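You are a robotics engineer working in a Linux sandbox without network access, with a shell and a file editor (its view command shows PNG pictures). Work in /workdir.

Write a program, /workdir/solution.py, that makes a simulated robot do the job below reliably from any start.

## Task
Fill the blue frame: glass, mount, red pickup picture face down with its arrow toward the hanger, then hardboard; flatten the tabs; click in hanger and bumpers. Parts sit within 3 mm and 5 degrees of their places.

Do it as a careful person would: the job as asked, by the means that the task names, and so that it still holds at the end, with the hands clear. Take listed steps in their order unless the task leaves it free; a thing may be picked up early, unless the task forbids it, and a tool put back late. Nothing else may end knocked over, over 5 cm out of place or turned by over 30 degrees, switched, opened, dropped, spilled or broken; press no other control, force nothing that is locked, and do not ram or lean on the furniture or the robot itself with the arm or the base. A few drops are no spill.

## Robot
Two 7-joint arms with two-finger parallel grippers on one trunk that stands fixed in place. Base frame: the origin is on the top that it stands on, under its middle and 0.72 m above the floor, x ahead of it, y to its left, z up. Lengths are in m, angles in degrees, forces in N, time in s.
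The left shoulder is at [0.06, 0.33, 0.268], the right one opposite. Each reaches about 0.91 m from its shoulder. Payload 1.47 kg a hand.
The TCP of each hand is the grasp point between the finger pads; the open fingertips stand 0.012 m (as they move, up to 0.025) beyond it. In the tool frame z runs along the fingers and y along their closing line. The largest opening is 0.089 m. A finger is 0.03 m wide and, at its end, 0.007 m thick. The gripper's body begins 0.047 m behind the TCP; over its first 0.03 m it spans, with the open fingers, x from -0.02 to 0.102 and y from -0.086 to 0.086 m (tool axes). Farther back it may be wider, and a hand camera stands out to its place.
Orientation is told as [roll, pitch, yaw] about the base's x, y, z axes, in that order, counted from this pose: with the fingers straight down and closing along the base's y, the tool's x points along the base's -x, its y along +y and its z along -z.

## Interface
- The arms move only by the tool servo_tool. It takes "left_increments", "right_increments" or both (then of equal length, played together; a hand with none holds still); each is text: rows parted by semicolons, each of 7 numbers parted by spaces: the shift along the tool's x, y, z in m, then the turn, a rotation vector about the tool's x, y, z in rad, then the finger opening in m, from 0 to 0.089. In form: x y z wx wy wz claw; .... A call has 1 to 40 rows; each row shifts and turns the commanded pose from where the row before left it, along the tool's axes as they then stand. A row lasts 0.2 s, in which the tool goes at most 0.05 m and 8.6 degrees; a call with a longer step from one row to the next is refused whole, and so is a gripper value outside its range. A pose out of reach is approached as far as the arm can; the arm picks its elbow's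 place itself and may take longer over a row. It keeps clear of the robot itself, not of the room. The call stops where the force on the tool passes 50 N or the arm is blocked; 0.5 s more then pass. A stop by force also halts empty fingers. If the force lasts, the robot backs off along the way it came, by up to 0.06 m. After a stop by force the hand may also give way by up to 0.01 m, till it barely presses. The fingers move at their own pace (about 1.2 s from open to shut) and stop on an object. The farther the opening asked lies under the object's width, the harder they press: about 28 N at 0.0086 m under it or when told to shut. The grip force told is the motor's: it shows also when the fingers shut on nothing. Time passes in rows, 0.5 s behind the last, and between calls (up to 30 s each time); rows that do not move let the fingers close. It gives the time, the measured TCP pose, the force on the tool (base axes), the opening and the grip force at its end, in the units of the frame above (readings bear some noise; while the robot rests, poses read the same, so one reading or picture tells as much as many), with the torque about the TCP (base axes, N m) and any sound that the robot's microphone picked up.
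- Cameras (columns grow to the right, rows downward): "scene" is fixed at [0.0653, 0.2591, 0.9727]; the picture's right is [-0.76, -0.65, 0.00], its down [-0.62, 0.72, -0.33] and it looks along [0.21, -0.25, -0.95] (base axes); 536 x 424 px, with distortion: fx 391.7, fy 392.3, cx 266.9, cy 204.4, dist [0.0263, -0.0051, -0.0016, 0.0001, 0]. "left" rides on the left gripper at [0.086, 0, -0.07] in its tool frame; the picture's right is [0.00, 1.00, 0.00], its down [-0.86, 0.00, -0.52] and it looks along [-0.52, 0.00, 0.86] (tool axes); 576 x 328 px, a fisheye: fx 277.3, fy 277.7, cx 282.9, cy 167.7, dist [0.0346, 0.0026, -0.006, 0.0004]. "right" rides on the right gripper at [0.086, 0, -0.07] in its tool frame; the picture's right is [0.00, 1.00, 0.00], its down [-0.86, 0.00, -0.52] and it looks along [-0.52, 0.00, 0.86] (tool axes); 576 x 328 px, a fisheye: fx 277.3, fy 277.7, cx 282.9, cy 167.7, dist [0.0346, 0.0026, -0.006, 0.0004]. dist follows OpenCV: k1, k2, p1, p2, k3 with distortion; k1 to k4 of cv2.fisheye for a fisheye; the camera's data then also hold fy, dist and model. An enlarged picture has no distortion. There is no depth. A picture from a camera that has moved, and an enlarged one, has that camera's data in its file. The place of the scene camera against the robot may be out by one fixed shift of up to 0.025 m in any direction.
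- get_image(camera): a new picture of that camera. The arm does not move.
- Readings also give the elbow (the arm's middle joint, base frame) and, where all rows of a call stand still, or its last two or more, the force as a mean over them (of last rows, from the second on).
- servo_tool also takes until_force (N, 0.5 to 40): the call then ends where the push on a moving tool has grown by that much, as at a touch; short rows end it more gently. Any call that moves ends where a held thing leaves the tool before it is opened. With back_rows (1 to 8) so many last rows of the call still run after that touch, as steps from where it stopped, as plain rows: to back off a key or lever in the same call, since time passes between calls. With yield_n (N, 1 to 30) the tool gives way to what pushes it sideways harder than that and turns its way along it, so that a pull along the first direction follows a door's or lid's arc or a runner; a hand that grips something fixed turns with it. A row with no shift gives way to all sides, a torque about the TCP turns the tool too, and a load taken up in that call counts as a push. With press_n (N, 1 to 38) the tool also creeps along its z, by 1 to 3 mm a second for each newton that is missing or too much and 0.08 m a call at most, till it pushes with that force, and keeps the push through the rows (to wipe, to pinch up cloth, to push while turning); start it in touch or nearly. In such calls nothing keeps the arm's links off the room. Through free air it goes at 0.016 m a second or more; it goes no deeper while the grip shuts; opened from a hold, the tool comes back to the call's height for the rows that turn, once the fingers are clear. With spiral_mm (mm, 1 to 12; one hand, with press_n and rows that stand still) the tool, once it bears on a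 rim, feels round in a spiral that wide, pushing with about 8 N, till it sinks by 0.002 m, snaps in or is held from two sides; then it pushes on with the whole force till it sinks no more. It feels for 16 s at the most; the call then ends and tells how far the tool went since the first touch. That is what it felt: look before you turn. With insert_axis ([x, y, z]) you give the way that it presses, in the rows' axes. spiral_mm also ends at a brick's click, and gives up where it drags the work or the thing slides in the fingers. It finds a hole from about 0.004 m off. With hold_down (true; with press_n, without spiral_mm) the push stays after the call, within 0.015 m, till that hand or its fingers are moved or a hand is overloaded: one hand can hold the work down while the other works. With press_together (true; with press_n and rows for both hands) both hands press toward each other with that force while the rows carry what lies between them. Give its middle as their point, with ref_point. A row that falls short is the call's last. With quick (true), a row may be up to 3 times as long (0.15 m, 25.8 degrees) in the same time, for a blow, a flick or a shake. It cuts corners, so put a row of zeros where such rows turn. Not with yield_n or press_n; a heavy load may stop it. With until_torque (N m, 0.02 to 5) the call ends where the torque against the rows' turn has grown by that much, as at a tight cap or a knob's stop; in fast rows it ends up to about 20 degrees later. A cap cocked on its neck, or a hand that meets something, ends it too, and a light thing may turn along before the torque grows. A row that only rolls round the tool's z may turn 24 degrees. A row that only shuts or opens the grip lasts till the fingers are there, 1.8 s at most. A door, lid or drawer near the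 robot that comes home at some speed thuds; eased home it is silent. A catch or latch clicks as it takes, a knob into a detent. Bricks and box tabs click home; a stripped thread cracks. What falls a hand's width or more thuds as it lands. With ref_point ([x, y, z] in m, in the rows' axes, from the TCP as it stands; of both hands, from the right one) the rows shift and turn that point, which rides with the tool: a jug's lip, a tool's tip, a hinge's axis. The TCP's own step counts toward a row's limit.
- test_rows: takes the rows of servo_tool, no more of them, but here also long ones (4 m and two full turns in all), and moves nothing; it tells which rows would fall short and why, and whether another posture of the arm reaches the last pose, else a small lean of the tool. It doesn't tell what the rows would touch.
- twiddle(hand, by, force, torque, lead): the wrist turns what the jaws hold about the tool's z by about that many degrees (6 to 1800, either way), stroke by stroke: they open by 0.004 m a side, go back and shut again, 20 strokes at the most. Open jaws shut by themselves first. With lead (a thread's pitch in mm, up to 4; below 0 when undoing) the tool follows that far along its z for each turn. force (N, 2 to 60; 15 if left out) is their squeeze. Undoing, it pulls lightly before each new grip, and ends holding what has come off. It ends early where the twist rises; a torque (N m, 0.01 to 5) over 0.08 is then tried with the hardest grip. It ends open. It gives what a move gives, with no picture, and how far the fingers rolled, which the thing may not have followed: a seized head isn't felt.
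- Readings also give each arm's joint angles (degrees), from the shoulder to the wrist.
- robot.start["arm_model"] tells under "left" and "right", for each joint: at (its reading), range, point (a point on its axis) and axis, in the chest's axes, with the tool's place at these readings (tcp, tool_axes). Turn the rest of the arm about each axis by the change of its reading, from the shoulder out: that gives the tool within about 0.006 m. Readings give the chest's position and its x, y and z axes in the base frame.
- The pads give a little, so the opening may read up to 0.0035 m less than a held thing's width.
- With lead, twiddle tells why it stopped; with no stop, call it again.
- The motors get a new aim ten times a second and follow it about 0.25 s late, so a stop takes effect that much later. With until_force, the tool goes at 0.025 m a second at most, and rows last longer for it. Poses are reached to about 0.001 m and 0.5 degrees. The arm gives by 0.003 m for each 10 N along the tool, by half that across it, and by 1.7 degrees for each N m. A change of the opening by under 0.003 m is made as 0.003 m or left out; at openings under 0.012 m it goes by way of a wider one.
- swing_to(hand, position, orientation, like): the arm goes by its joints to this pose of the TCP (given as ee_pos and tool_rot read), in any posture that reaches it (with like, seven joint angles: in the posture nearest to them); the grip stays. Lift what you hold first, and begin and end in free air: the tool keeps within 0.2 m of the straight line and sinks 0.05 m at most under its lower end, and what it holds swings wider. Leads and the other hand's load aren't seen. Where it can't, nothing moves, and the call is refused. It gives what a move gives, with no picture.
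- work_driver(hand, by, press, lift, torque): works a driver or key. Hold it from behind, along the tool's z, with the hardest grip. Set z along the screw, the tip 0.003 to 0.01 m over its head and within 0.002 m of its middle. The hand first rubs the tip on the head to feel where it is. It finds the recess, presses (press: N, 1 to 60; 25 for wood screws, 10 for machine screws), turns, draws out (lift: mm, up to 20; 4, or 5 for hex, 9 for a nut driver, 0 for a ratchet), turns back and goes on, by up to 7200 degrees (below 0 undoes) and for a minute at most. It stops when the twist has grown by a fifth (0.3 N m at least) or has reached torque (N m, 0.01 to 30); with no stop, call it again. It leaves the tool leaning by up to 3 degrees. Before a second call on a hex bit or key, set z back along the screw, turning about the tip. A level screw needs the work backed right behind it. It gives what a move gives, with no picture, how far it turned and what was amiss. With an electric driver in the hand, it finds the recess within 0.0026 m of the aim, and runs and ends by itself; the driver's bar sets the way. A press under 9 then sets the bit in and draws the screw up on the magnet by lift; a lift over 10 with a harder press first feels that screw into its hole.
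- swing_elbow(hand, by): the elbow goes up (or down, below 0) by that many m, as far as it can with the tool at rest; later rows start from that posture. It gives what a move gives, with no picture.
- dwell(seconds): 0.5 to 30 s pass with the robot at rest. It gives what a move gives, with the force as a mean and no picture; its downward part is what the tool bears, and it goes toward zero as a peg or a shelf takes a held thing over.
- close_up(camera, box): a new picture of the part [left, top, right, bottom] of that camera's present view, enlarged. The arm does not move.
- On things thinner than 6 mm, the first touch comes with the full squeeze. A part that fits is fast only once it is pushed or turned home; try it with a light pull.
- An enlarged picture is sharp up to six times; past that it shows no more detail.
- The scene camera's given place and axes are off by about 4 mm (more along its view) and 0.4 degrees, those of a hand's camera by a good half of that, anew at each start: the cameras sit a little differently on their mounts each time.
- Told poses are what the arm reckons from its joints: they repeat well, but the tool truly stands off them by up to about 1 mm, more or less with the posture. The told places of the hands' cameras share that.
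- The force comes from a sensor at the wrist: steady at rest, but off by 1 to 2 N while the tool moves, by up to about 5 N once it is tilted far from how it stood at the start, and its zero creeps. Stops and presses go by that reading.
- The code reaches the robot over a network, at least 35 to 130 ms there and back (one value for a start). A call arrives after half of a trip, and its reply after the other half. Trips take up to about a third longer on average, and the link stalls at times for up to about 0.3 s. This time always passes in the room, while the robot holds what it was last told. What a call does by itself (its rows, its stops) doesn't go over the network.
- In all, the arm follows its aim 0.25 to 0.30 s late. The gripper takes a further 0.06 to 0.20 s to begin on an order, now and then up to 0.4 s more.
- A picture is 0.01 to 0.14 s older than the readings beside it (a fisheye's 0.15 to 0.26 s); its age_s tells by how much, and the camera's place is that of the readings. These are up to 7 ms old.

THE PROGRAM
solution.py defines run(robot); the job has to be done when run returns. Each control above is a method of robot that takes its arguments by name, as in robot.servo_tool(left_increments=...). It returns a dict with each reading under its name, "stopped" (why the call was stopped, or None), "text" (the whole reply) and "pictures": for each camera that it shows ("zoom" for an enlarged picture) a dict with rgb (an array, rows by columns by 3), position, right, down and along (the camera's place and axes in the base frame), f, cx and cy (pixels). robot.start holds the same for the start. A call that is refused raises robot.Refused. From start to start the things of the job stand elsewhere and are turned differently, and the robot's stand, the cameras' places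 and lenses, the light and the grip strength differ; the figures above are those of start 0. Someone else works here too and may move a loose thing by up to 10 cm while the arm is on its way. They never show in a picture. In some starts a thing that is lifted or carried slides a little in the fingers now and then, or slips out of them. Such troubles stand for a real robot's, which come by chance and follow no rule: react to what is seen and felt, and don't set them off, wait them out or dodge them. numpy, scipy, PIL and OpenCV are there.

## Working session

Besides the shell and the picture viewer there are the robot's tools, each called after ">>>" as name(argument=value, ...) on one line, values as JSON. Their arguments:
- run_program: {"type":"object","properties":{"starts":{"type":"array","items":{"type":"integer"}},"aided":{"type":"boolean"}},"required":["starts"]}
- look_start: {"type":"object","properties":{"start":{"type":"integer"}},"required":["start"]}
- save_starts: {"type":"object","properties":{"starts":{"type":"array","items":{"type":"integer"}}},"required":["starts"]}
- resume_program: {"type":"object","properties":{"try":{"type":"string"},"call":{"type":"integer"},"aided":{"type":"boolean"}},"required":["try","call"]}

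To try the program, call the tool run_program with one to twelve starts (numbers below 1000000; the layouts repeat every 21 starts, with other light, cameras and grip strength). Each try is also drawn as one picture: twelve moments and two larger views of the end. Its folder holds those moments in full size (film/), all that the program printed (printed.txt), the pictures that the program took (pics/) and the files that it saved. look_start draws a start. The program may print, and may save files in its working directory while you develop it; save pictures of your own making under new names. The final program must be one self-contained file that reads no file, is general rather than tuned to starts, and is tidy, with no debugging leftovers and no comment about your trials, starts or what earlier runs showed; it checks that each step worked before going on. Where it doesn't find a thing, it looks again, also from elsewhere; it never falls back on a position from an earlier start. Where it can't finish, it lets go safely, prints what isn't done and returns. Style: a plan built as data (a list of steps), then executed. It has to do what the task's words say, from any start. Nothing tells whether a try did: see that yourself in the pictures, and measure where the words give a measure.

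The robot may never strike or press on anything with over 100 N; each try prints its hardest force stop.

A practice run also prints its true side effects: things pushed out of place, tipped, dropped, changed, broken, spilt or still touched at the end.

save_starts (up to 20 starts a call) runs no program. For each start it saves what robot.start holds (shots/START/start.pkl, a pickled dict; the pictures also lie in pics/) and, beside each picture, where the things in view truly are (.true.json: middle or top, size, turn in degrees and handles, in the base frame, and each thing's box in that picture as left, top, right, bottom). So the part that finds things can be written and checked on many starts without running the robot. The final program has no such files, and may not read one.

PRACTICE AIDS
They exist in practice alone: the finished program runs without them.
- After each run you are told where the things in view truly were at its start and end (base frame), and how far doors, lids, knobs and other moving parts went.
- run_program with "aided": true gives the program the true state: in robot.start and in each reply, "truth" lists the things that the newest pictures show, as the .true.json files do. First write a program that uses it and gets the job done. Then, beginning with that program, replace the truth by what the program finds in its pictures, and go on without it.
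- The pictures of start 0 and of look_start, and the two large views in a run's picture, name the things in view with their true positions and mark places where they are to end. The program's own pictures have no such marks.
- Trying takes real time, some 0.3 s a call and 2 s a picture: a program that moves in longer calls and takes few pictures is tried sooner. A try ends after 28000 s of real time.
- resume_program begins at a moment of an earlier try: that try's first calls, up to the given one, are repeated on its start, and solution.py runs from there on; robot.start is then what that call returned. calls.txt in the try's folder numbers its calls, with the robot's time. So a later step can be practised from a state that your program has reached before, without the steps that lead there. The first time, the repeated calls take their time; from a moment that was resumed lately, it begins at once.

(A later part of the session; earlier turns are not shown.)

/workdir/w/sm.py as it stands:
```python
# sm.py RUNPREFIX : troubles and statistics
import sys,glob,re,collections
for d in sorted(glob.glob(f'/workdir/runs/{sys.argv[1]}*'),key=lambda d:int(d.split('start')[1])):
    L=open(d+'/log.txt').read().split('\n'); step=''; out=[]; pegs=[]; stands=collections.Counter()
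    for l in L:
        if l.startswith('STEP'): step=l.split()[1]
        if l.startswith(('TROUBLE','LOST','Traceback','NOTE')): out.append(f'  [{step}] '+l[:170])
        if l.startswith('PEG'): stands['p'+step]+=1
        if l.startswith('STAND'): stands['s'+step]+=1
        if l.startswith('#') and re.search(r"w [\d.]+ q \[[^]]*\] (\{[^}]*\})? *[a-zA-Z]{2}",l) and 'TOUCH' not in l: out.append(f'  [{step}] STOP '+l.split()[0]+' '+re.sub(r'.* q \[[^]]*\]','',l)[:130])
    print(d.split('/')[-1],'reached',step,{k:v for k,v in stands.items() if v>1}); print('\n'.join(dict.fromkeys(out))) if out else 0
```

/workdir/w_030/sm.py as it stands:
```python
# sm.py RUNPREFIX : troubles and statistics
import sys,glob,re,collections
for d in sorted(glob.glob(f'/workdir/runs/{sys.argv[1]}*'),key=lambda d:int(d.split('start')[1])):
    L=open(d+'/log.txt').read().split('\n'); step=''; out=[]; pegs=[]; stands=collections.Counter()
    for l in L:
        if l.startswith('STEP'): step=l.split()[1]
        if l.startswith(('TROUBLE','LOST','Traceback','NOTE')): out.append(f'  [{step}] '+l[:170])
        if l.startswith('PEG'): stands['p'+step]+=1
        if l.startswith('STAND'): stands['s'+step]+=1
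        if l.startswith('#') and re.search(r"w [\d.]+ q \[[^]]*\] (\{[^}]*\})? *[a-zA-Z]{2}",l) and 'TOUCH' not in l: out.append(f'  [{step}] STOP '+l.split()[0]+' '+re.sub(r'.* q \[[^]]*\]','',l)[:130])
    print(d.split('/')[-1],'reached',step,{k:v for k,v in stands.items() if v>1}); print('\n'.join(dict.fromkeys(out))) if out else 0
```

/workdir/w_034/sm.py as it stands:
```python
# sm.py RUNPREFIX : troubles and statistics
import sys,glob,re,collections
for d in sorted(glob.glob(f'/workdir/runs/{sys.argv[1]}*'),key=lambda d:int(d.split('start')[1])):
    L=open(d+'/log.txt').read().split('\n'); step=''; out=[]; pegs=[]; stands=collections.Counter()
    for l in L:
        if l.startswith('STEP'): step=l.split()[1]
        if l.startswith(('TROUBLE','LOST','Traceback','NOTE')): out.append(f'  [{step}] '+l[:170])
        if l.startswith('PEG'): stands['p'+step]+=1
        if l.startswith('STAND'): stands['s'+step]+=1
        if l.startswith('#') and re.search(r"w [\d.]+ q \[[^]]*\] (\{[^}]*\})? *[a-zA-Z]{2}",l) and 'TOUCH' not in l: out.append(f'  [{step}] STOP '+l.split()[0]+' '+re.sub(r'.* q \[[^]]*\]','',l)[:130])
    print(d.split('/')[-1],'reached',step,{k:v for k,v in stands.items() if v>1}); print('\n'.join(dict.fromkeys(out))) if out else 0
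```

>>> run_program(starts=[84,101,86,88,89,95,96,97,98,100,102,85], aided=true)

```text
start 84: the program ran to its end; ended at 959 s after 622 calls; force stops 0; side effects: none; picture: runs/042_start84/film.png
truly, at the start (base frame, m): blue frame middle [0.3, 0.075, 0.011], turned 179.0 degrees; glass pane middle [0.332, 0.285, 0.069], turned 90.0 degrees; window mount middle [0.294, 0.285, 0.069], turned 90.0 degrees; red pickup picture middle [0.256, 0.285, 0.069], turned 90.0 degrees; small hardboard back middle [0.218, 0.285, 0.069], turned 90.0 degrees; wall bumper middle [0.144, -0.129, 0.008], turned -71.0 degrees; wall bumper middle [0.31, -0.357, 0.008], turned 170.0 degrees; wall bumper middle [0.133, -0.286, 0.008], turned 4.0 degrees; wall bumper middle [0.369, -0.196, 0.008], turned 125.0 degrees; brass hanger middle [0.391, -0.161, 0.006], turned -6.0 degrees; near left steel tab middle [0.352, 0.141, 0.026], turned to 100.0 degrees (shut 0.0, open 100.0); far left steel tab middle [0.348, 0.006, 0.026], turned to 100.0 degrees (shut 0.0, open 100.0); near right steel tab middle [0.252, 0.144, 0.026], turned to 100.0 degrees (shut 0.0, open 100.0); far right steel tab middle [0.248, 0.008, 0.026], turned to 100.0 degrees (shut 0.0, open 100.0); right steel tab middle [0.207, 0.077, 0.026], turned to 100.0 degrees (shut 0.0, open 100.0)
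truly, at the end (base frame, m): blue frame middle [0.311, 0.075, 0.011], turned 179.0 degrees; glass pane middle [0.311, 0.076, 0.011], turned -2.0 degrees; window mount middle [0.31, 0.075, 0.013], turned -2.0 degrees; red pickup picture middle [0.311, 0.075, 0.014], turned 179.0 degrees; small hardboard back middle [0.31, 0.075, 0.016], turned 179.0 degrees; wall bumper middle [0.212, 0.154, 0.022], turned -72.0 degrees; wall bumper middle [0.208, 0.002, 0.023], turned 169.0 degrees; wall bumper middle [0.414, 0.149, 0.02], turned 3.0 degrees; wall bumper middle [0.41, -0.003, 0.022], turned -12.0 degrees; brass hanger middle [0.313, 0.153, 0.021], turned 179.0 degrees; scrap tray middle [0.29, -0.5, 0.013], turned 90.0 degrees; near left steel tab middle [0.363, 0.133, 0.018], turned to -0.0 degrees (shut 0.0, open 100.0); left steel tab middle [0.395, 0.073, 0.018], turned to -0.0 degrees (shut 0.0, open 100.0)
truly, parts that move: near left steel tab turns from 0 (shut) to 100 (open) degrees: 100 at the start, -0 to 100 on the way, -0 at the end; far left steel tab turns from 0 (shut) to 100 (open) degrees: 100 at the start, -0 to 100 on the way, -0 at the end; near right steel tab turns from 0 (shut) to 100 (open) degrees: 100 at the start, -0 to 100 on the way, -0 at the end; far right steel tab turns from 0 (shut) to 100 (open) degrees: 100 at the start, -0 to 100 on the way, -0 at the end; right steel tab turns from 0 (shut) to 100 (open) degrees: 100 at the start, -0 to 100 on the way, -0 at the end; left steel tab turns from 0 (shut) to 100 (open) degrees: 100 at the start, -0 to 100 on the way, -0 at the end

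start 101: the program ran to its end; ended at 957 s after 623 calls; force stops 0; side effects: none; picture: runs/042_start101/film.png
truly, at the start (base frame, m): blue frame middle [0.295, 0.01, 0.011], turned 90.0 degrees; glass pane middle [0.332, 0.285, 0.069], turned 90.0 degrees; window mount middle [0.294, 0.285, 0.069], turned 90.0 degrees; red pickup picture middle [0.256, 0.285, 0.069], turned 90.0 degrees; small hardboard back middle [0.218, 0.285, 0.069], turned 90.0 degrees; wall bumper middle [0.213, -0.376, 0.008], turned 101.0 degrees; wall bumper middle [0.189, -0.156, 0.008], turned 7.0 degrees; wall bumper middle [0.268, -0.354, 0.008], turned 39.0 degrees; wall bumper middle [0.081, 0.001, 0.008], turned 94.0 degrees; brass hanger middle [0.12, -0.044, 0.006], turned -173.0 degrees; near left steel tab middle [0.363, -0.04, 0.026], turned to 100.0 degrees (shut 0.0, open 100.0); left steel tab middle [0.295, -0.083, 0.026], turned to 100.0 degrees (shut 0.0, open 100.0); right steel tab middle [0.295, 0.103, 0.026], turned to 100.0 degrees (shut 0.0, open 100.0); far left steel tab middle [0.227, -0.04, 0.026], turned to 100.0 degrees (shut 0.0, open 100.0); far right steel tab middle [0.227, 0.06, 0.026], turned to 100.0 degrees (shut 0.0, open 100.0)
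truly, at the end (base frame, m): blue frame middle [0.299, 0.011, 0.011], turned 90.0 degrees; glass pane middle [0.3, 0.012, 0.011], turned 90.0 degrees; window mount middle [0.299, 0.01, 0.013], turned 89.0 degrees; red pickup picture middle [0.3, 0.012, 0.014], turned 90.0 degrees; small hardboard back middle [0.299, 0.012, 0.016], turned 90.0 degrees; wall bumper middle [0.224, 0.112, 0.022], turned 101.0 degrees; wall bumper middle [0.376, 0.111, 0.022], turned 7.0 degrees; wall bumper middle [0.223, -0.09, 0.022], turned 7.0 degrees; wall bumper middle [0.375, -0.091, 0.022], turned 94.0 degrees; brass hanger middle [0.376, 0.01, 0.022], turned -90.0 degrees; scrap tray middle [0.29, -0.5, 0.013], turned 90.0 degrees; right steel tab middle [0.3, 0.095, 0.019], turned to -0.0 degrees (shut 0.0, open 100.0)
truly, parts that move: near left steel tab turns from 0 (shut) to 100 (open) degrees: 100 at the start, -0 to 100 on the way, -0 at the end; left steel tab turns from 0 (shut) to 100 (open) degrees: 100 at the start, -0 to 100 on the way, -0 at the end; right steel tab turns from 0 (shut) to 100 (open) degrees: 100 at the start, -0 to 100 on the way, -0 at the end; far left steel tab turns from 0 (shut) to 100 (open) degrees: 100 at the start, -0 to 100 on the way, -0 at the end; far right steel tab turns from 0 (shut) to 100 (open) degrees: 100 at the start, -0 to 100 on the way, -0 at the end; near right steel tab turns from 0 (shut) to 100 (open) degrees: 100 at the start, -0 to 100 on the way, -0 at the end

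start 86: the program ran to its end; ended at 836 s after 507 calls; force stops 0; side effects: none; picture: runs/042_start86/film.png
truly, at the start (base frame, m): blue frame middle [0.262, 0.029, 0.011], turned 111.0 degrees; glass pane middle [0.332, 0.285, 0.069], turned 90.0 degrees; window mount middle [0.294, 0.285, 0.069], turned 90.0 degrees; red pickup picture middle [0.256, 0.285, 0.069], turned 90.0 degrees; small hardboard back middle [0.218, 0.285, 0.069], turned 90.0 degrees; wall bumper middle [0.433, -0.1, 0.008], turned 128.0 degrees; wall bumper middle [0.42, -0.191, 0.008], turned 145.0 degrees; wall bumper middle [0.383, -0.212, 0.008], turned 21.0 degrees; wall bumper middle [0.361, -0.306, 0.008], turned 119.0 degrees; brass hanger middle [0.252, -0.341, 0.006], turned -45.0 degrees; left steel tab middle [0.296, -0.058, 0.026], turned to 100.0 degrees (shut 0.0, open 100.0); far left steel tab middle [0.217, -0.042, 0.026], turned to 100.0 degrees (shut 0.0, open 100.0); near right steel tab middle [0.307, 0.1, 0.026], turned to 100.0 degrees (shut 0.0, open 100.0); right steel tab middle [0.228, 0.115, 0.026], turned to 100.0 degrees (shut 0.0, open 100.0); far right steel tab middle [0.181, 0.051, 0.026], turned to 100.0 degrees (shut 0.0, open 100.0)
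truly, at the end (base frame, m): blue frame middle [0.266, 0.03, 0.011], turned 111.0 degrees; glass pane middle [0.266, 0.031, 0.011], turned 111.0 degrees; window mount middle [0.265, 0.03, 0.013], turned 111.0 degrees; red pickup picture middle [0.265, 0.03, 0.014], turned 111.0 degrees; small hardboard back middle [0.265, 0.03, 0.016], turned 111.0 degrees; wall bumper middle [0.23, -0.092, 0.022], turned 134.0 degrees; wall bumper middle [0.159, 0.097, 0.022], turned 152.0 degrees; wall bumper middle [0.372, -0.038, 0.022], turned 27.0 degrees; wall bumper middle [0.301, 0.151, 0.022], turned 125.0 degrees; brass hanger middle [0.338, 0.057, 0.022], turned 111.0 degrees; scrap tray middle [0.29, -0.5, 0.013], turned 90.0 degrees; near right steel tab middle [0.303, 0.097, 0.019], turned to -0.0 degrees (shut 0.0, open 100.0)
truly, parts that move: left steel tab turns from 0 (shut) to 100 (open) degrees: 100 at the start, -0 to 100 on the way, -0 at the end; far left steel tab turns from 0 (shut) to 100 (open) degrees: 100 at the start, -0 to 100 on the way, -0 at the end; near right steel tab turns from 0 (shut) to 100 (open) degrees: 100 at the start, -0 to 100 on the way, -0 at the end; right steel tab turns from 0 (shut) to 100 (open) degrees: 100 at the start, -0 to 100 on the way, -0 at the end; far right steel tab turns from 0 (shut) to 100 (open) degrees: 100 at the start, -0 to 100 on the way, -0 at the end; near left steel tab turns from 0 (shut) to 100 (open) degrees: 100 at the start, -0 to 100 on the way, -0 at the end

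start 88: the program ran to its end; ended at 847 s after 525 calls; force stops 0; side effects: none; picture: runs/042_start88/film.png
truly, at the start (base frame, m): blue frame middle [0.295, 0.01, 0.011], turned 90.0 degrees; glass pane middle [0.332, 0.285, 0.069], turned 90.0 degrees; window mount middle [0.294, 0.285, 0.069], turned 90.0 degrees; red pickup picture middle [0.256, 0.285, 0.069], turned 90.0 degrees; small hardboard back middle [0.218, 0.285, 0.069], turned 90.0 degrees; wall bumper middle [0.389, -0.174, 0.008], turned -91.0 degrees; wall bumper middle [0.146, -0.228, 0.008], turned 132.0 degrees; wall bumper middle [0.194, -0.208, 0.008], turned -108.0 degrees; wall bumper middle [0.187, -0.254, 0.008], turned 74.0 degrees; brass hanger middle [0.178, -0.151, 0.006], turned 9.0 degrees; right steel tab middle [0.295, 0.103, 0.026], turned to 100.0 degrees (shut 0.0, open 100.0); left steel tab middle [0.295, -0.083, 0.026], turned to 100.0 degrees (shut 0.0, open 100.0); far right steel tab middle [0.227, 0.06, 0.026], turned to 100.0 degrees (shut 0.0, open 100.0); far left steel tab middle [0.227, -0.04, 0.026], turned to 100.0 degrees (shut 0.0, open 100.0); scrap tray middle [0.29, -0.5, 0.013], turned 90.0 degrees
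truly, at the end (base frame, m): blue frame middle [0.299, 0.011, 0.011], turned 90.0 degrees; glass pane middle [0.3, 0.011, 0.011], turned 90.0 degrees; window mount middle [0.3, 0.011, 0.013], turned 90.0 degrees; red pickup picture middle [0.3, 0.01, 0.014], turned 90.0 degrees; small hardboard back middle [0.299, 0.011, 0.016], turned 90.0 degrees; wall bumper middle [0.223, -0.09, 0.022], turned -91.0 degrees; wall bumper middle [0.375, -0.09, 0.022], turned 131.0 degrees; wall bumper middle [0.224, 0.112, 0.022], turned -108.0 degrees; wall bumper middle [0.376, 0.112, 0.022], turned 74.0 degrees; brass hanger middle [0.376, 0.011, 0.022], turned 90.0 degrees; scrap tray middle [0.29, -0.5, 0.013], turned 90.0 degrees; right steel tab middle [0.3, 0.095, 0.019], turned to -0.0 degrees (shut 0.0, open 100.0)
truly, parts that move: right steel tab turns from 0 (shut) to 100 (open) degrees: 100 at the start, -0 to 100 on the way, -0 at the end; left steel tab turns from 0 (shut) to 100 (open) degrees: 100 at the start, -0 to 100 on the way, -0 at the end; far right steel tab turns from 0 (shut) to 100 (open) degrees: 100 at the start, -0 to 100 on the way, -0 at the end; far left steel tab turns from 0 (shut) to 100 (open) degrees: 100 at the start, -0 to 100 on the way, -0 at the end; near left steel tab turns from 0 (shut) to 100 (open) degrees: 100 at the start, -0 to 100 on the way, -0 at the end; near right steel tab turns from 0 (shut) to 100 (open) degrees: 100 at the start, -0 to 100 on the way, -0 at the end

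start 89: the program ran to its end; ended at 1019 s after 615 calls; force stops 0; side effects: none; picture: runs/042_start89/film.png
truly, at the start (base frame, m): blue frame middle [0.265, 0.025, 0.011], turned -179.0 degrees; glass pane middle [0.332, 0.285, 0.069], turned 90.0 degrees; window mount middle [0.294, 0.285, 0.069], turned 90.0 degrees; red pickup picture middle [0.256, 0.285, 0.069], turned 90.0 degrees; small hardboard back middle [0.218, 0.285, 0.069], turned 90.0 degrees; wall bumper middle [0.417, 0.054, 0.008], turned -155.0 degrees; wall bumper middle [0.306, -0.314, 0.008], turned 97.0 degrees; wall bumper middle [0.42, -0.028, 0.008], turned -13.0 degrees; wall bumper middle [0.389, -0.173, 0.008], turned -114.0 degrees; brass hanger middle [0.255, -0.325, 0.006], turned -58.0 degrees; near left steel tab middle [0.315, 0.094, 0.026], turned to 100.0 degrees (shut 0.0, open 100.0); far left steel tab middle [0.316, -0.042, 0.026], turned to 100.0 degrees (shut 0.0, open 100.0); near right steel tab middle [0.215, 0.092, 0.026], turned to 100.0 degrees (shut 0.0, open 100.0); far right steel tab middle [0.216, -0.043, 0.026], turned to 100.0 degrees (shut 0.0, open 100.0); right steel tab middle [0.173, 0.024, 0.026], turned to 100.0 degrees (shut 0.0, open 100.0)
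truly, at the end (base frame, m): blue frame middle [0.27, 0.026, 0.011], turned -179.0 degrees; glass pane middle [0.27, 0.025, 0.011], turned 1.0 degrees; window mount middle [0.27, 0.025, 0.013], turned 1.0 degrees; red pickup picture middle [0.27, 0.025, 0.014], turned -179.0 degrees; small hardboard back middle [0.269, 0.026, 0.016], turned -179.0 degrees; wall bumper middle [0.17, -0.052, 0.022], turned -154.0 degrees; wall bumper middle [0.37, 0.103, 0.022], turned 97.0 degrees; wall bumper middle [0.372, -0.049, 0.022], turned -2.0 degrees; wall bumper middle [0.168, 0.1, 0.022], turned -113.0 degrees; brass hanger middle [0.269, 0.103, 0.022], turned -179.0 degrees; scrap tray middle [0.29, -0.5, 0.013], turned 90.0 degrees
truly, parts that move: near left steel tab turns from 0 (shut) to 100 (open) degrees: 100 at the start, -0 to 100 on the way, -0 at the end; far left steel tab turns from 0 (shut) to 100 (open) degrees: 100 at the start, -0 to 100 on the way, -0 at the end; near right steel tab turns from 0 (shut) to 100 (open) degrees: 100 at the start, -0 to 100 on the way, -0 at the end; far right steel tab turns from 0 (shut) to 100 (open) degrees: 100 at the start, -0 to 100 on the way, -0 at the end; right steel tab turns from 0 (shut) to 100 (open) degrees: 100 at the start, -0 to 100 on the way, -0 at the end; left steel tab turns from 0 (shut) to 100 (open) degrees: 100 at the start, -0 to 100 on the way, -0 at the end

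start 95: the program ran to its end; ended at 796 s after 490 calls; force stops 0; side effects: none; picture: runs/042_start95/film.png
truly, at the start (base frame, m): blue frame middle [0.333, -0.037, 0.011], turned -89.0 degrees; glass pane middle [0.332, 0.285, 0.069], turned 90.0 degrees; window mount middle [0.294, 0.285, 0.069], turned 90.0 degrees; red pickup picture middle [0.256, 0.285, 0.069], turned 90.0 degrees; small hardboard back middle [0.218, 0.285, 0.069], turned 90.0 degrees; wall bumper middle [0.42, -0.268, 0.008], turned 75.0 degrees; wall bumper middle [0.215, -0.082, 0.01], turned -76.0 degrees; wall bumper middle [0.35, -0.323, 0.008], turned 151.0 degrees; wall bumper middle [0.209, 0.09, 0.01], turned 50.0 degrees; brass hanger middle [0.255, -0.25, 0.016], turned 139.0 degrees; far right steel tab middle [0.402, -0.086, 0.025], turned to 100.0 degrees (shut 0.0, open 100.0); far left steel tab middle [0.4, 0.014, 0.026], turned to 100.0 degrees (shut 0.0, open 100.0); right steel tab middle [0.335, -0.129, 0.025], turned to 100.0 degrees (shut 0.0, open 100.0); left steel tab middle [0.332, 0.056, 0.027], turned to 100.0 degrees (shut 0.0, open 100.0); near right steel tab middle [0.266, -0.088, 0.026], turned to 100.0 degrees (shut 0.0, open 100.0); near left steel tab middle [0.265, 0.012, 0.027], turned to 100.0 degrees (shut 0.0, open 100.0)
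truly, at the end (base frame, m): blue frame middle [0.348, -0.039, 0.011], turned -89.0 degrees; glass pane middle [0.349, -0.038, 0.011], turned -89.0 degrees; window mount middle [0.348, -0.038, 0.013], turned -89.0 degrees; red pickup picture middle [0.348, -0.038, 0.014], turned -89.0 degrees; small hardboard back middle [0.348, -0.039, 0.016], turned -89.0 degrees; wall bumper middle [0.424, 0.063, 0.021], turned 75.0 degrees; wall bumper middle [0.272, 0.061, 0.023], turned -77.0 degrees; wall bumper middle [0.273, -0.141, 0.022], turned 137.0 degrees; wall bumper middle [0.425, -0.139, 0.02], turned 50.0 degrees; brass hanger middle [0.271, -0.04, 0.022], turned 91.0 degrees; scrap tray middle [0.29, -0.5, 0.013], turned 90.0 degrees; right steel tab middle [0.349, -0.123, 0.018], turned to -0.0 degrees (shut 0.0, open 100.0); far right steel tab middle [0.408, -0.088, 0.018], turned to -0.0 degrees (shut 0.0, open 100.0); near right steel tab middle [0.29, -0.089, 0.019], turned to -0.0 degrees (shut 0.0, open 100.0)
truly, parts that move: far right steel tab turns from 0 (shut) to 100 (open) degrees: 100 at the start, -0 to 100 on the way, -0 at the end; far left steel tab turns from 0 (shut) to 100 (open) degrees: 100 at the start, -0 to 100 on the way, -0 at the end; right steel tab turns from 0 (shut) to 100 (open) degrees: 100 at the start, -0 to 100 on the way, -0 at the end; left steel tab turns from 0 (shut) to 100 (open) degrees: 100 at the start, -0 to 100 on the way, -0 at the end; near right steel tab turns from 0 (shut) to 100 (open) degrees: 100 at the start, -0 to 100 on the way, -0 at the end; near left steel tab turns from 0 (shut) to 100 (open) degrees: 100 at the start, -0 to 100 on the way, -0 at the end

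start 96: the program ran to its end; ended at 816 s after 541 calls; force stops 0; side effects: none; picture: runs/042_start96/film.png
truly, at the start (base frame, m): blue frame middle [0.295, 0.083, 0.011], turned 0.0 degrees; glass pane middle [0.332, 0.285, 0.069], turned 90.0 degrees; window mount middle [0.294, 0.285, 0.069], turned 90.0 degrees; red pickup picture middle [0.256, 0.285, 0.069], turned 90.0 degrees; small hardboard back middle [0.218, 0.285, 0.069], turned 90.0 degrees; wall bumper middle [0.13, 0.026, 0.008], turned -102.0 degrees; wall bumper middle [0.308, -0.325, 0.008], turned 93.0 degrees; wall bumper middle [0.14, -0.012, 0.008], turned 52.0 degrees; wall bumper middle [0.192, -0.217, 0.008], turned 1.0 degrees; brass hanger middle [0.372, -0.173, 0.006], turned 149.0 degrees; far right steel tab middle [0.345, 0.151, 0.026], turned to 100.0 degrees (shut 0.0, open 100.0); near right steel tab middle [0.346, 0.016, 0.026], turned to 100.0 degrees (shut 0.0, open 100.0); far left steel tab middle [0.245, 0.151, 0.026], turned to 100.0 degrees (shut 0.0, open 100.0); near left steel tab middle [0.246, 0.015, 0.026], turned to 100.0 degrees (shut 0.0, open 100.0); left steel tab middle [0.203, 0.083, 0.026], turned to 100.0 degrees (shut 0.0, open 100.0)
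truly, at the end (base frame, m): blue frame middle [0.304, 0.086, 0.011], turned -2.0 degrees; glass pane middle [0.304, 0.087, 0.011], turned -2.0 degrees; window mount middle [0.304, 0.087, 0.013], turned -2.0 degrees; red pickup picture middle [0.305, 0.087, 0.014], turned -2.0 degrees; small hardboard back middle [0.305, 0.087, 0.016], turned -2.0 degrees; wall bumper middle [0.407, 0.159, 0.022], turned -104.0 degrees; wall bumper middle [0.205, 0.165, 0.022], turned 93.0 degrees; wall bumper middle [0.201, 0.013, 0.022], turned 51.0 degrees; wall bumper middle [0.403, 0.007, 0.022], turned -1.0 degrees; brass hanger middle [0.302, 0.009, 0.022], turned 178.0 degrees; scrap tray middle [0.29, -0.5, 0.013], turned 90.0 degrees; far right steel tab middle [0.356, 0.144, 0.019], turned to -0.0 degrees (shut 0.0, open 100.0); far left steel tab middle [0.256, 0.147, 0.019], turned to -0.0 degrees (shut 0.0, open 100.0); right steel tab middle [0.388, 0.084, 0.019], turned to -0.0 degrees (shut 0.0, open 100.0)
truly, parts that move: far right steel tab turns from 0 (shut) to 100 (open) degrees: 100 at the start, -0 to 100 on the way, -0 at the end; near right steel tab turns from 0 (shut) to 100 (open) degrees: 100 at the start, -0 to 100 on the way, 0 at the end; far left steel tab turns from 0 (shut) to 100 (open) degrees: 100 at the start, -0 to 100 on the way, -0 at the end; near left steel tab turns from 0 (shut) to 100 (open) degrees: 100 at the start, -0 to 100 on the way, -0 at the end; left steel tab turns from 0 (shut) to 100 (open) degrees: 100 at the start, -0 to 100 on the way, -0 at the end; right steel tab turns from 0 (shut) to 100 (open) degrees: 100 at the start, -0 to 100 on the way, -0 at the end

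start 97: the program ran to its end; ended at 995 s after 628 calls; force stops 0; side effects: none; picture: runs/042_start97/film.png
truly, at the start (base frame, m): blue frame middle [0.287, 0.002, 0.011], turned 136.0 degrees; glass pane middle [0.332, 0.285, 0.069], turned 90.0 degrees; window mount middle [0.294, 0.285, 0.069], turned 90.0 degrees; red pickup picture middle [0.256, 0.285, 0.069], turned 90.0 degrees; small hardboard back middle [0.218, 0.285, 0.069], turned 90.0 degrees; wall bumper middle [0.399, -0.201, 0.008], turned -52.0 degrees; wall bumper middle [0.266, -0.328, 0.008], turned -168.0 degrees; wall bumper middle [0.229, -0.322, 0.008], turned -172.0 degrees; wall bumper middle [0.378, -0.303, 0.008], turned 126.0 degrees; brass hanger middle [0.39, -0.266, 0.006], turned -179.0 degrees; near right steel tab middle [0.298, 0.086, 0.026], turned to 100.0 degrees (shut 0.0, open 100.0); near left steel tab middle [0.37, 0.016, 0.026], turned to 100.0 degrees (shut 0.0, open 100.0); right steel tab middle [0.22, 0.066, 0.026], turned to 100.0 degrees (shut 0.0, open 100.0); left steel tab middle [0.354, -0.062, 0.026], turned to 100.0 degrees (shut 0.0, open 100.0); far left steel tab middle [0.276, -0.082, 0.026], turned to 100.0 degrees (shut 0.0, open 100.0); far right steel tab middle [0.204, -0.012, 0.026], turned to 100.0 degrees (shut 0.0, open 100.0)
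truly, at the end (base frame, m): blue frame middle [0.292, 0.004, 0.011], turned 136.0 degrees; glass pane middle [0.293, 0.004, 0.011], turned 136.0 degrees; window mount middle [0.291, 0.004, 0.013], turned 136.0 degrees; red pickup picture middle [0.291, 0.005, 0.014], turned 136.0 degrees; small hardboard back middle [0.291, 0.004, 0.016], turned 136.0 degrees; wall bumper middle [0.166, 0.019, 0.022], turned -81.0 degrees; wall bumper middle [0.417, -0.011, 0.022], turned -167.0 degrees; wall bumper middle [0.271, 0.128, 0.022], turned 161.0 degrees; wall bumper middle [0.312, -0.121, 0.022], turned 113.0 degrees; brass hanger middle [0.345, 0.059, 0.022], turned -44.0 degrees; scrap tray middle [0.29, -0.5, 0.013], turned 90.0 degrees
truly, parts that move: near right steel tab turns from 0 (shut) to 100 (open) degrees: 100 at the start, -0 to 100 on the way, -0 at the end; near left steel tab turns from 0 (shut) to 100 (open) degrees: 100 at the start, -0 to 100 on the way, -0 at the end; right steel tab turns from 0 (shut) to 100 (open) degrees: 100 at the start, -0 to 100 on the way, -0 at the end; left steel tab turns from 0 (shut) to 100 (open) degrees: 100 at the start, -0 to 100 on the way, -0 at the end; far left steel tab turns from 0 (shut) to 100 (open) degrees: 100 at the start, -0 to 100 on the way, -0 at the end; far right steel tab turns from 0 (shut) to 100 (open) degrees: 100 at the start, -0 to 100 on the way, -0 at the end

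start 98: the program ran to its end; ended at 861 s after 523 calls; force stops 0; side effects: none; picture: runs/042_start98/film.png
truly, at the start (base frame, m): blue frame middle [0.229, 0.003, 0.011], turned 96.0 degrees; glass pane middle [0.332, 0.285, 0.069], turned 90.0 degrees; window mount middle [0.294, 0.285, 0.069], turned 90.0 degrees; red pickup picture middle [0.256, 0.285, 0.069], turned 90.0 degrees; small hardboard back middle [0.218, 0.285, 0.069], turned 90.0 degrees; wall bumper middle [0.322, -0.144, 0.008], turned 71.0 degrees; wall bumper middle [0.37, -0.3, 0.008], turned -80.0 degrees; wall bumper middle [0.147, -0.204, 0.008], turned -91.0 degrees; wall bumper middle [0.238, -0.314, 0.008], turned -70.0 degrees; brass hanger middle [0.39, -0.173, 0.006], turned 73.0 degrees; left steel tab middle [0.239, -0.09, 0.026], turned to 100.0 degrees (shut 0.0, open 100.0); right steel tab middle [0.218, 0.095, 0.026], turned to 100.0 degrees (shut 0.0, open 100.0); far left steel tab middle [0.167, -0.055, 0.026], turned to 100.0 degrees (shut 0.0, open 100.0); far right steel tab middle [0.156, 0.045, 0.026], turned to 100.0 degrees (shut 0.0, open 100.0); scrap tray middle [0.29, -0.5, 0.013], turned 90.0 degrees
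truly, at the end (base frame, m): blue frame middle [0.233, 0.003, 0.011], turned 96.0 degrees; glass pane middle [0.234, 0.004, 0.011], turned 96.0 degrees; window mount middle [0.234, 0.004, 0.013], turned 96.0 degrees; red pickup picture middle [0.234, 0.004, 0.014], turned 96.0 degrees; small hardboard back middle [0.233, 0.004, 0.016], turned 96.0 degrees; wall bumper middle [0.147, 0.096, 0.022], turned 78.0 degrees; wall bumper middle [0.169, -0.105, 0.022], turned -73.0 degrees; wall bumper middle [0.298, 0.112, 0.022], turned -85.0 degrees; wall bumper middle [0.32, -0.089, 0.022], turned -64.0 degrees; brass hanger middle [0.31, 0.012, 0.022], turned 96.0 degrees; scrap tray middle [0.29, -0.5, 0.013], turned 90.0 degrees
truly, parts that move: left steel tab turns from 0 (shut) to 100 (open) degrees: 100 at the start, -0 to 100 on the way, -0 at the end; right steel tab turns from 0 (shut) to 100 (open) degrees: 100 at the start, -0 to 100 on the way, -0 at the end; far left steel tab turns from 0 (shut) to 100 (open) degrees: 100 at the start, -0 to 100 on the way, -0 at the end; far right steel tab turns from 0 (shut) to 100 (open) degrees: 100 at the start, -0 to 100 on the way, -0 at the end; near left steel tab turns from 0 (shut) to 100 (open) degrees: 100 at the start, -0 to 100 on the way, -0 at the end; near right steel tab turns from 0 (shut) to 100 (open) degrees: 100 at the start, -0 to 100 on the way, -0 at the end

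start 100: the program ran to its end; ended at 1111 s after 699 calls; force stops 0; side effects: none; picture: runs/042_start100/film.png
truly, at the start (base frame, m): blue frame middle [0.295, 0.01, 0.011], turned 90.0 degrees; glass pane middle [0.332, 0.285, 0.069], turned 90.0 degrees; window mount middle [0.294, 0.285, 0.069], turned 90.0 degrees; red pickup picture middle [0.256, 0.285, 0.069], turned 90.0 degrees; small hardboard back middle [0.218, 0.285, 0.069], turned 90.0 degrees; wall bumper middle [0.385, -0.16, 0.008], turned -167.0 degrees; wall bumper middle [0.222, -0.266, 0.008], turned 142.0 degrees; wall bumper middle [0.396, 0.181, 0.008], turned 170.0 degrees; wall bumper middle [0.214, -0.203, 0.008], turned 68.0 degrees; brass hanger middle [0.421, 0.003, 0.006], turned -104.0 degrees; right steel tab middle [0.295, 0.103, 0.026], turned to 100.0 degrees (shut 0.0, open 100.0); left steel tab middle [0.295, -0.083, 0.026], turned to 100.0 degrees (shut 0.0, open 100.0); far right steel tab middle [0.227, 0.06, 0.026], turned to 100.0 degrees (shut 0.0, open 100.0); far left steel tab middle [0.227, -0.04, 0.026], turned to 100.0 degrees (shut 0.0, open 100.0)
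truly, at the end (base frame, m): blue frame middle [0.3, 0.011, 0.011], turned 90.0 degrees; glass pane middle [0.3, 0.011, 0.011], turned 90.0 degrees; window mount middle [0.3, 0.01, 0.013], turned 90.0 degrees; red pickup picture middle [0.3, 0.01, 0.014], turned 90.0 degrees; small hardboard back middle [0.299, 0.011, 0.016], turned 90.0 degrees; wall bumper middle [0.224, 0.112, 0.022], turned 52.0 degrees; wall bumper middle [0.376, -0.09, 0.022], turned 141.0 degrees; wall bumper middle [0.224, -0.09, 0.022], turned -119.0 degrees; wall bumper middle [0.376, 0.112, 0.022], turned 68.0 degrees; brass hanger middle [0.377, 0.011, 0.022], turned 90.0 degrees; scrap tray middle [0.29, -0.5, 0.013], turned 90.0 degrees; right steel tab middle [0.3, 0.095, 0.019], turned to -0.0 degrees (shut 0.0, open 100.0)
truly, parts that move: right steel tab turns from 0 (shut) to 100 (open) degrees: 100 at the start, -0 to 100 on the way, -0 at the end; left steel tab turns from 0 (shut) to 100 (open) degrees: 100 at the start, -0 to 100 on the way, -0 at the end; far right steel tab turns from 0 (shut) to 100 (open) degrees: 100 at the start, -0 to 100 on the way, -0 at the end; far left steel tab turns from 0 (shut) to 100 (open) degrees: 100 at the start, -0 to 100 on the way, -0 at the end; near right steel tab turns from 0 (shut) to 100 (open) degrees: 100 at the start, -0 to 100 on the way, -0 at the end; near left steel tab turns from 0 (shut) to 100 (open) degrees: 100 at the start, -0 to 100 on the way, -0 at the end

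start 102: the program ran to its end; ended at 825 s after 527 calls; force stops 0; side effects: none; picture: runs/042_start102/film.png
truly, at the start (base frame, m): blue frame middle [0.289, 0.059, 0.011], turned -91.0 degrees; glass pane middle [0.332, 0.285, 0.069], turned 90.0 degrees; window mount middle [0.294, 0.285, 0.069], turned 90.0 degrees; red pickup picture middle [0.256, 0.285, 0.069], turned 90.0 degrees; small hardboard back middle [0.218, 0.285, 0.069], turned 90.0 degrees; wall bumper middle [0.299, -0.304, 0.008], turned -19.0 degrees; wall bumper middle [0.434, -0.079, 0.008], turned 81.0 degrees; wall bumper middle [0.13, -0.142, 0.008], turned 79.0 degrees; wall bumper middle [0.095, 0.0, 0.008], turned 28.0 degrees; brass hanger middle [0.405, -0.19, 0.006], turned -179.0 degrees; right steel tab middle [0.287, -0.034, 0.026], turned to 100.0 degrees (shut 0.0, open 100.0); left steel tab middle [0.292, 0.152, 0.026], turned to 100.0 degrees (shut 0.0, open 100.0); near right steel tab middle [0.22, 0.011, 0.026], turned to 100.0 degrees (shut 0.0, open 100.0); near left steel tab middle [0.223, 0.111, 0.026], turned to 100.0 degrees (shut 0.0, open 100.0)
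truly, at the end (base frame, m): blue frame middle [0.297, 0.061, 0.011], turned -92.0 degrees; glass pane middle [0.298, 0.061, 0.011], turned -92.0 degrees; window mount middle [0.298, 0.062, 0.013], turned -92.0 degrees; red pickup picture middle [0.298, 0.061, 0.014], turned -92.0 degrees; small hardboard back middle [0.297, 0.061, 0.016], turned -92.0 degrees; wall bumper middle [0.37, -0.042, 0.022], turned -20.0 degrees; wall bumper middle [0.376, 0.16, 0.022], turned 79.0 degrees; wall bumper middle [0.224, 0.164, 0.022], turned 77.0 degrees; wall bumper middle [0.219, -0.038, 0.022], turned 27.0 degrees; brass hanger middle [0.22, 0.063, 0.022], turned -92.0 degrees; scrap tray middle [0.29, -0.5, 0.013], turned 90.0 degrees; left steel tab middle [0.3, 0.145, 0.019], turned to -0.0 degrees (shut 0.0, open 100.0); far left steel tab middle [0.358, 0.109, 0.019], turned to -0.0 degrees (shut 0.0, open 100.0)
truly, parts that move: right steel tab turns from 0 (shut) to 100 (open) degrees: 100 at the start, -0 to 100 on the way, -0 at the end; left steel tab turns from 0 (shut) to 100 (open) degrees: 100 at the start, -0 to 100 on the way, -0 at the end; near right steel tab turns from 0 (shut) to 100 (open) degrees: 100 at the start, -0 to 100 on the way, -0 at the end; near left steel tab turns from 0 (shut) to 100 (open) degrees: 100 at the start, -0 to 100 on the way, -0 at the end; far left steel tab turns from 0 (shut) to 100 (open) degrees: 100 at the start, -0 to 100 on the way, -0 at the end; far right steel tab turns from 0 (shut) to 100 (open) degrees: 100 at the start, -0 to 100 on the way, -0 at the end

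start 85: the program ran to its end; ended at 1008 s after 600 calls; force stops 0; side effects: none; picture: runs/042_start85/film.png
truly, at the start (base frame, m): blue frame middle [0.291, 0.015, 0.011], turned 90.0 degrees; glass pane middle [0.332, 0.285, 0.069], turned 90.0 degrees; window mount middle [0.294, 0.285, 0.069], turned 90.0 degrees; red pickup picture middle [0.256, 0.285, 0.069], turned 90.0 degrees; small hardboard back middle [0.218, 0.285, 0.069], turned 90.0 degrees; wall bumper middle [0.413, -0.022, 0.008], turned -126.0 degrees; wall bumper middle [0.174, -0.276, 0.008], turned 2.0 degrees; wall bumper middle [0.327, -0.33, 0.008], turned -96.0 degrees; wall bumper middle [0.382, -0.18, 0.008], turned -19.0 degrees; brass hanger middle [0.117, 0.066, 0.006], turned 112.0 degrees; left steel tab middle [0.292, -0.078, 0.026], turned to 100.0 degrees (shut 0.0, open 100.0); right steel tab middle [0.291, 0.108, 0.026], turned to 100.0 degrees (shut 0.0, open 100.0); far left steel tab middle [0.224, -0.036, 0.026], turned to 100.0 degrees (shut 0.0, open 100.0); far right steel tab middle [0.223, 0.064, 0.026], turned to 100.0 degrees (shut 0.0, open 100.0)
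truly, at the end (base frame, m): blue frame middle [0.295, 0.015, 0.011], turned 90.0 degrees; glass pane middle [0.296, 0.016, 0.011], turned 90.0 degrees; window mount middle [0.295, 0.016, 0.013], turned 91.0 degrees; red pickup picture middle [0.295, 0.016, 0.014], turned 90.0 degrees; small hardboard back middle [0.294, 0.016, 0.016], turned 91.0 degrees; wall bumper middle [0.22, -0.086, 0.022], turned -126.0 degrees; wall bumper middle [0.372, -0.085, 0.022], turned 2.0 degrees; wall bumper middle [0.218, 0.116, 0.022], turned -96.0 degrees; wall bumper middle [0.37, 0.117, 0.022], turned -18.0 degrees; brass hanger middle [0.372, 0.016, 0.022], turned -90.0 degrees; scrap tray middle [0.29, -0.5, 0.013], turned 90.0 degrees; right steel tab middle [0.294, 0.099, 0.019], turned to -0.0 degrees (shut 0.0, open 100.0); near right steel tab middle [0.353, 0.066, 0.019], turned to -0.0 degrees (shut 0.0, open 100.0)
truly, parts that move: left steel tab turns from 0 (shut) to 100 (open) degrees: 100 at the start, -0 to 100 on the way, -0 at the end; right steel tab turns from 0 (shut) to 100 (open) degrees: 100 at the start, -0 to 100 on the way, -0 at the end; far left steel tab turns from 0 (shut) to 100 (open) degrees: 100 at the start, -0 to 100 on the way, -0 at the end; far right steel tab turns from 0 (shut) to 100 (open) degrees: 100 at the start, -0 to 100 on the way, -0 at the end; near left steel tab turns from 0 (shut) to 100 (open) degrees: 100 at the start, -0 to 100 on the way, -0 at the end; near right steel tab turns from 0 (shut) to 100 (open) degrees: 100 at the start, -0 to 100 on the way, -0 at the end
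```

```bash
cd /workdir; python w/sm.py 042; grep -h ARROW runs/042*/log.txt | awk '{printf "%.2f/%.2f ",$2,$3}'; echo; grep -h "^RISE" runs/042*/log.txt | awk '{printf "%s:%s ",substr($2,1,1),$3}'; echo; grep -h "^TABS" runs/042*/log.txt | awk 'NR%3==0'
```

```text
042_start84 reached 16 {'p12': 2, 'p13': 2}
  [14] TROUBLE no bumper is where one seemed to be call 506 ['click_in', 'fetch_part', 'pick_part']
042_start85 reached 16 {}
  [11] TROUBLE the hanger is no longer there call 311 ['click_in', 'fetch_part', 'pick_part', 'with_either_arm', '<lambda>', 'take', 'require']
  [15] TROUBLE no bumper is where one seemed to be call 514 ['click_in', 'fetch_part', 'pick_part']
  [15] TROUBLE no bumper is where one seemed to be call 543 ['click_in', 'fetch_part', 'pick_part']
042_start86 reached 16 {}
042_start88 reached 16 {}
042_start89 reached 16 {}
  [15] TROUBLE the bumper is no longer there call 475 ['click_in', 'fetch_part', 'pick_part', 'with_either_arm', '<lambda>', 'take', 'require']
  [15] TROUBLE no bumper is where one seemed to be call 507 ['click_in', 'fetch_part', 'pick_part']
  [15] TROUBLE no bumper is where one seemed to be call 540 ['click_in', 'fetch_part', 'pick_part']
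042_start95 reached 16 {}
042_start96 reached 16 {'s7': 5, 's9': 2}
042_start97 reached 16 {'p13': 2}
  [13] TROUBLE the fingers did not close on the bumper call 445 ['click_in', 'fetch_part', 'pick_part', 'with_either_arm', '<lambda>', 'take']
042_start98 reached 16 {}
042_start100 reached 16 {}
  [13] TROUBLE the bumper is out of the fingers' reach call 460 ['click_in', 'fetch_part', 'pick_part']
  [15] TROUBLE the bumper is no longer there call 600 ['click_in', 'fetch_part', 'pick_part', 'with_either_arm', '<lambda>', 'take', 'require']
042_start101 reached 16 {'p11': 3}
  [13] TROUBLE the fingers did not close on the bumper call 424 ['click_in', 'fetch_part', 'pick_part', 'with_either_arm', '<lambda>', 'take']
  [15] TROUBLE the right hand finds no free way call 554 ['click_in', 'fetch_part', 'hand_over', 'approach']
042_start102 reached 16 {}
0.94/0.61 0.95/0.62 0.94/0.60 0.94/0.61 0.94/0.61 0.93/0.62 0.95/0.62 0.94/0.61 0.95/0.60 0.94/0.61 0.94/0.61 0.94/0.62 
g:-0.3 m:-0.3 p:-0.6 h:-0.7 g:-0.5 m:-0.4 p:-0.4 h:-0.5 g:-0.6 m:-0.5 p:-0.6 h:-0.8 g:-0.4 m:-0.4 p:-0.7 h:-0.7 g:-0.5 m:-0.3 p:-0.8 h:-0.9 g:-0.4 m:-0.6 p:-0.6 h:-0.7 g:-0.8 m:-0.5 p:-0.5 h:-0.9 g:-0.7 m:-0.7 p:-0.5 h:-0.8 g:-0.2 m:-0.0 p:-0.2 h:-0.2 g:-0.4 m:-0.8 p:-0.8 h:-0.9 g:-0.3 m:-0.5 p:-0.5 h:-0.8 g:-0.4 m:-0.6 p:-0.6 h:-0.9 
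TABS [1.55, 1.6, 1.96, 2.11, 2.05, 1.8]
TABS [1.52, 1.68, 2.05, 2.14, 2.09, 1.83]
TABS [2.07, 2.04, 1.93, 1.51, 1.63, 1.74]
TABS [1.71, 2.0, 2.19, 2.03, 1.52, 1.37]
TABS [1.56, 1.65, 2.0, 2.11, 2.11, 1.81]
TABS [1.49, 1.74, 2.02, 2.12, 2.03, 1.65]
TABS [1.53, 1.63, 1.96, 2.12, 2.09, 1.79]
TABS [1.71, 2.09, 2.17, 2.07, 1.58, 1.37]
TABS [2.17, 2.04, 1.83, 1.43, 1.62, 1.83]
TABS [2.08, 1.52, 1.45, 1.72, 2.14, 2.11]
TABS [1.56, 1.97, 2.15, 2.18, 1.88, 1.45]
TABS [1.54, 1.72, 2.06, 2.15, 2.1, 1.78]
```

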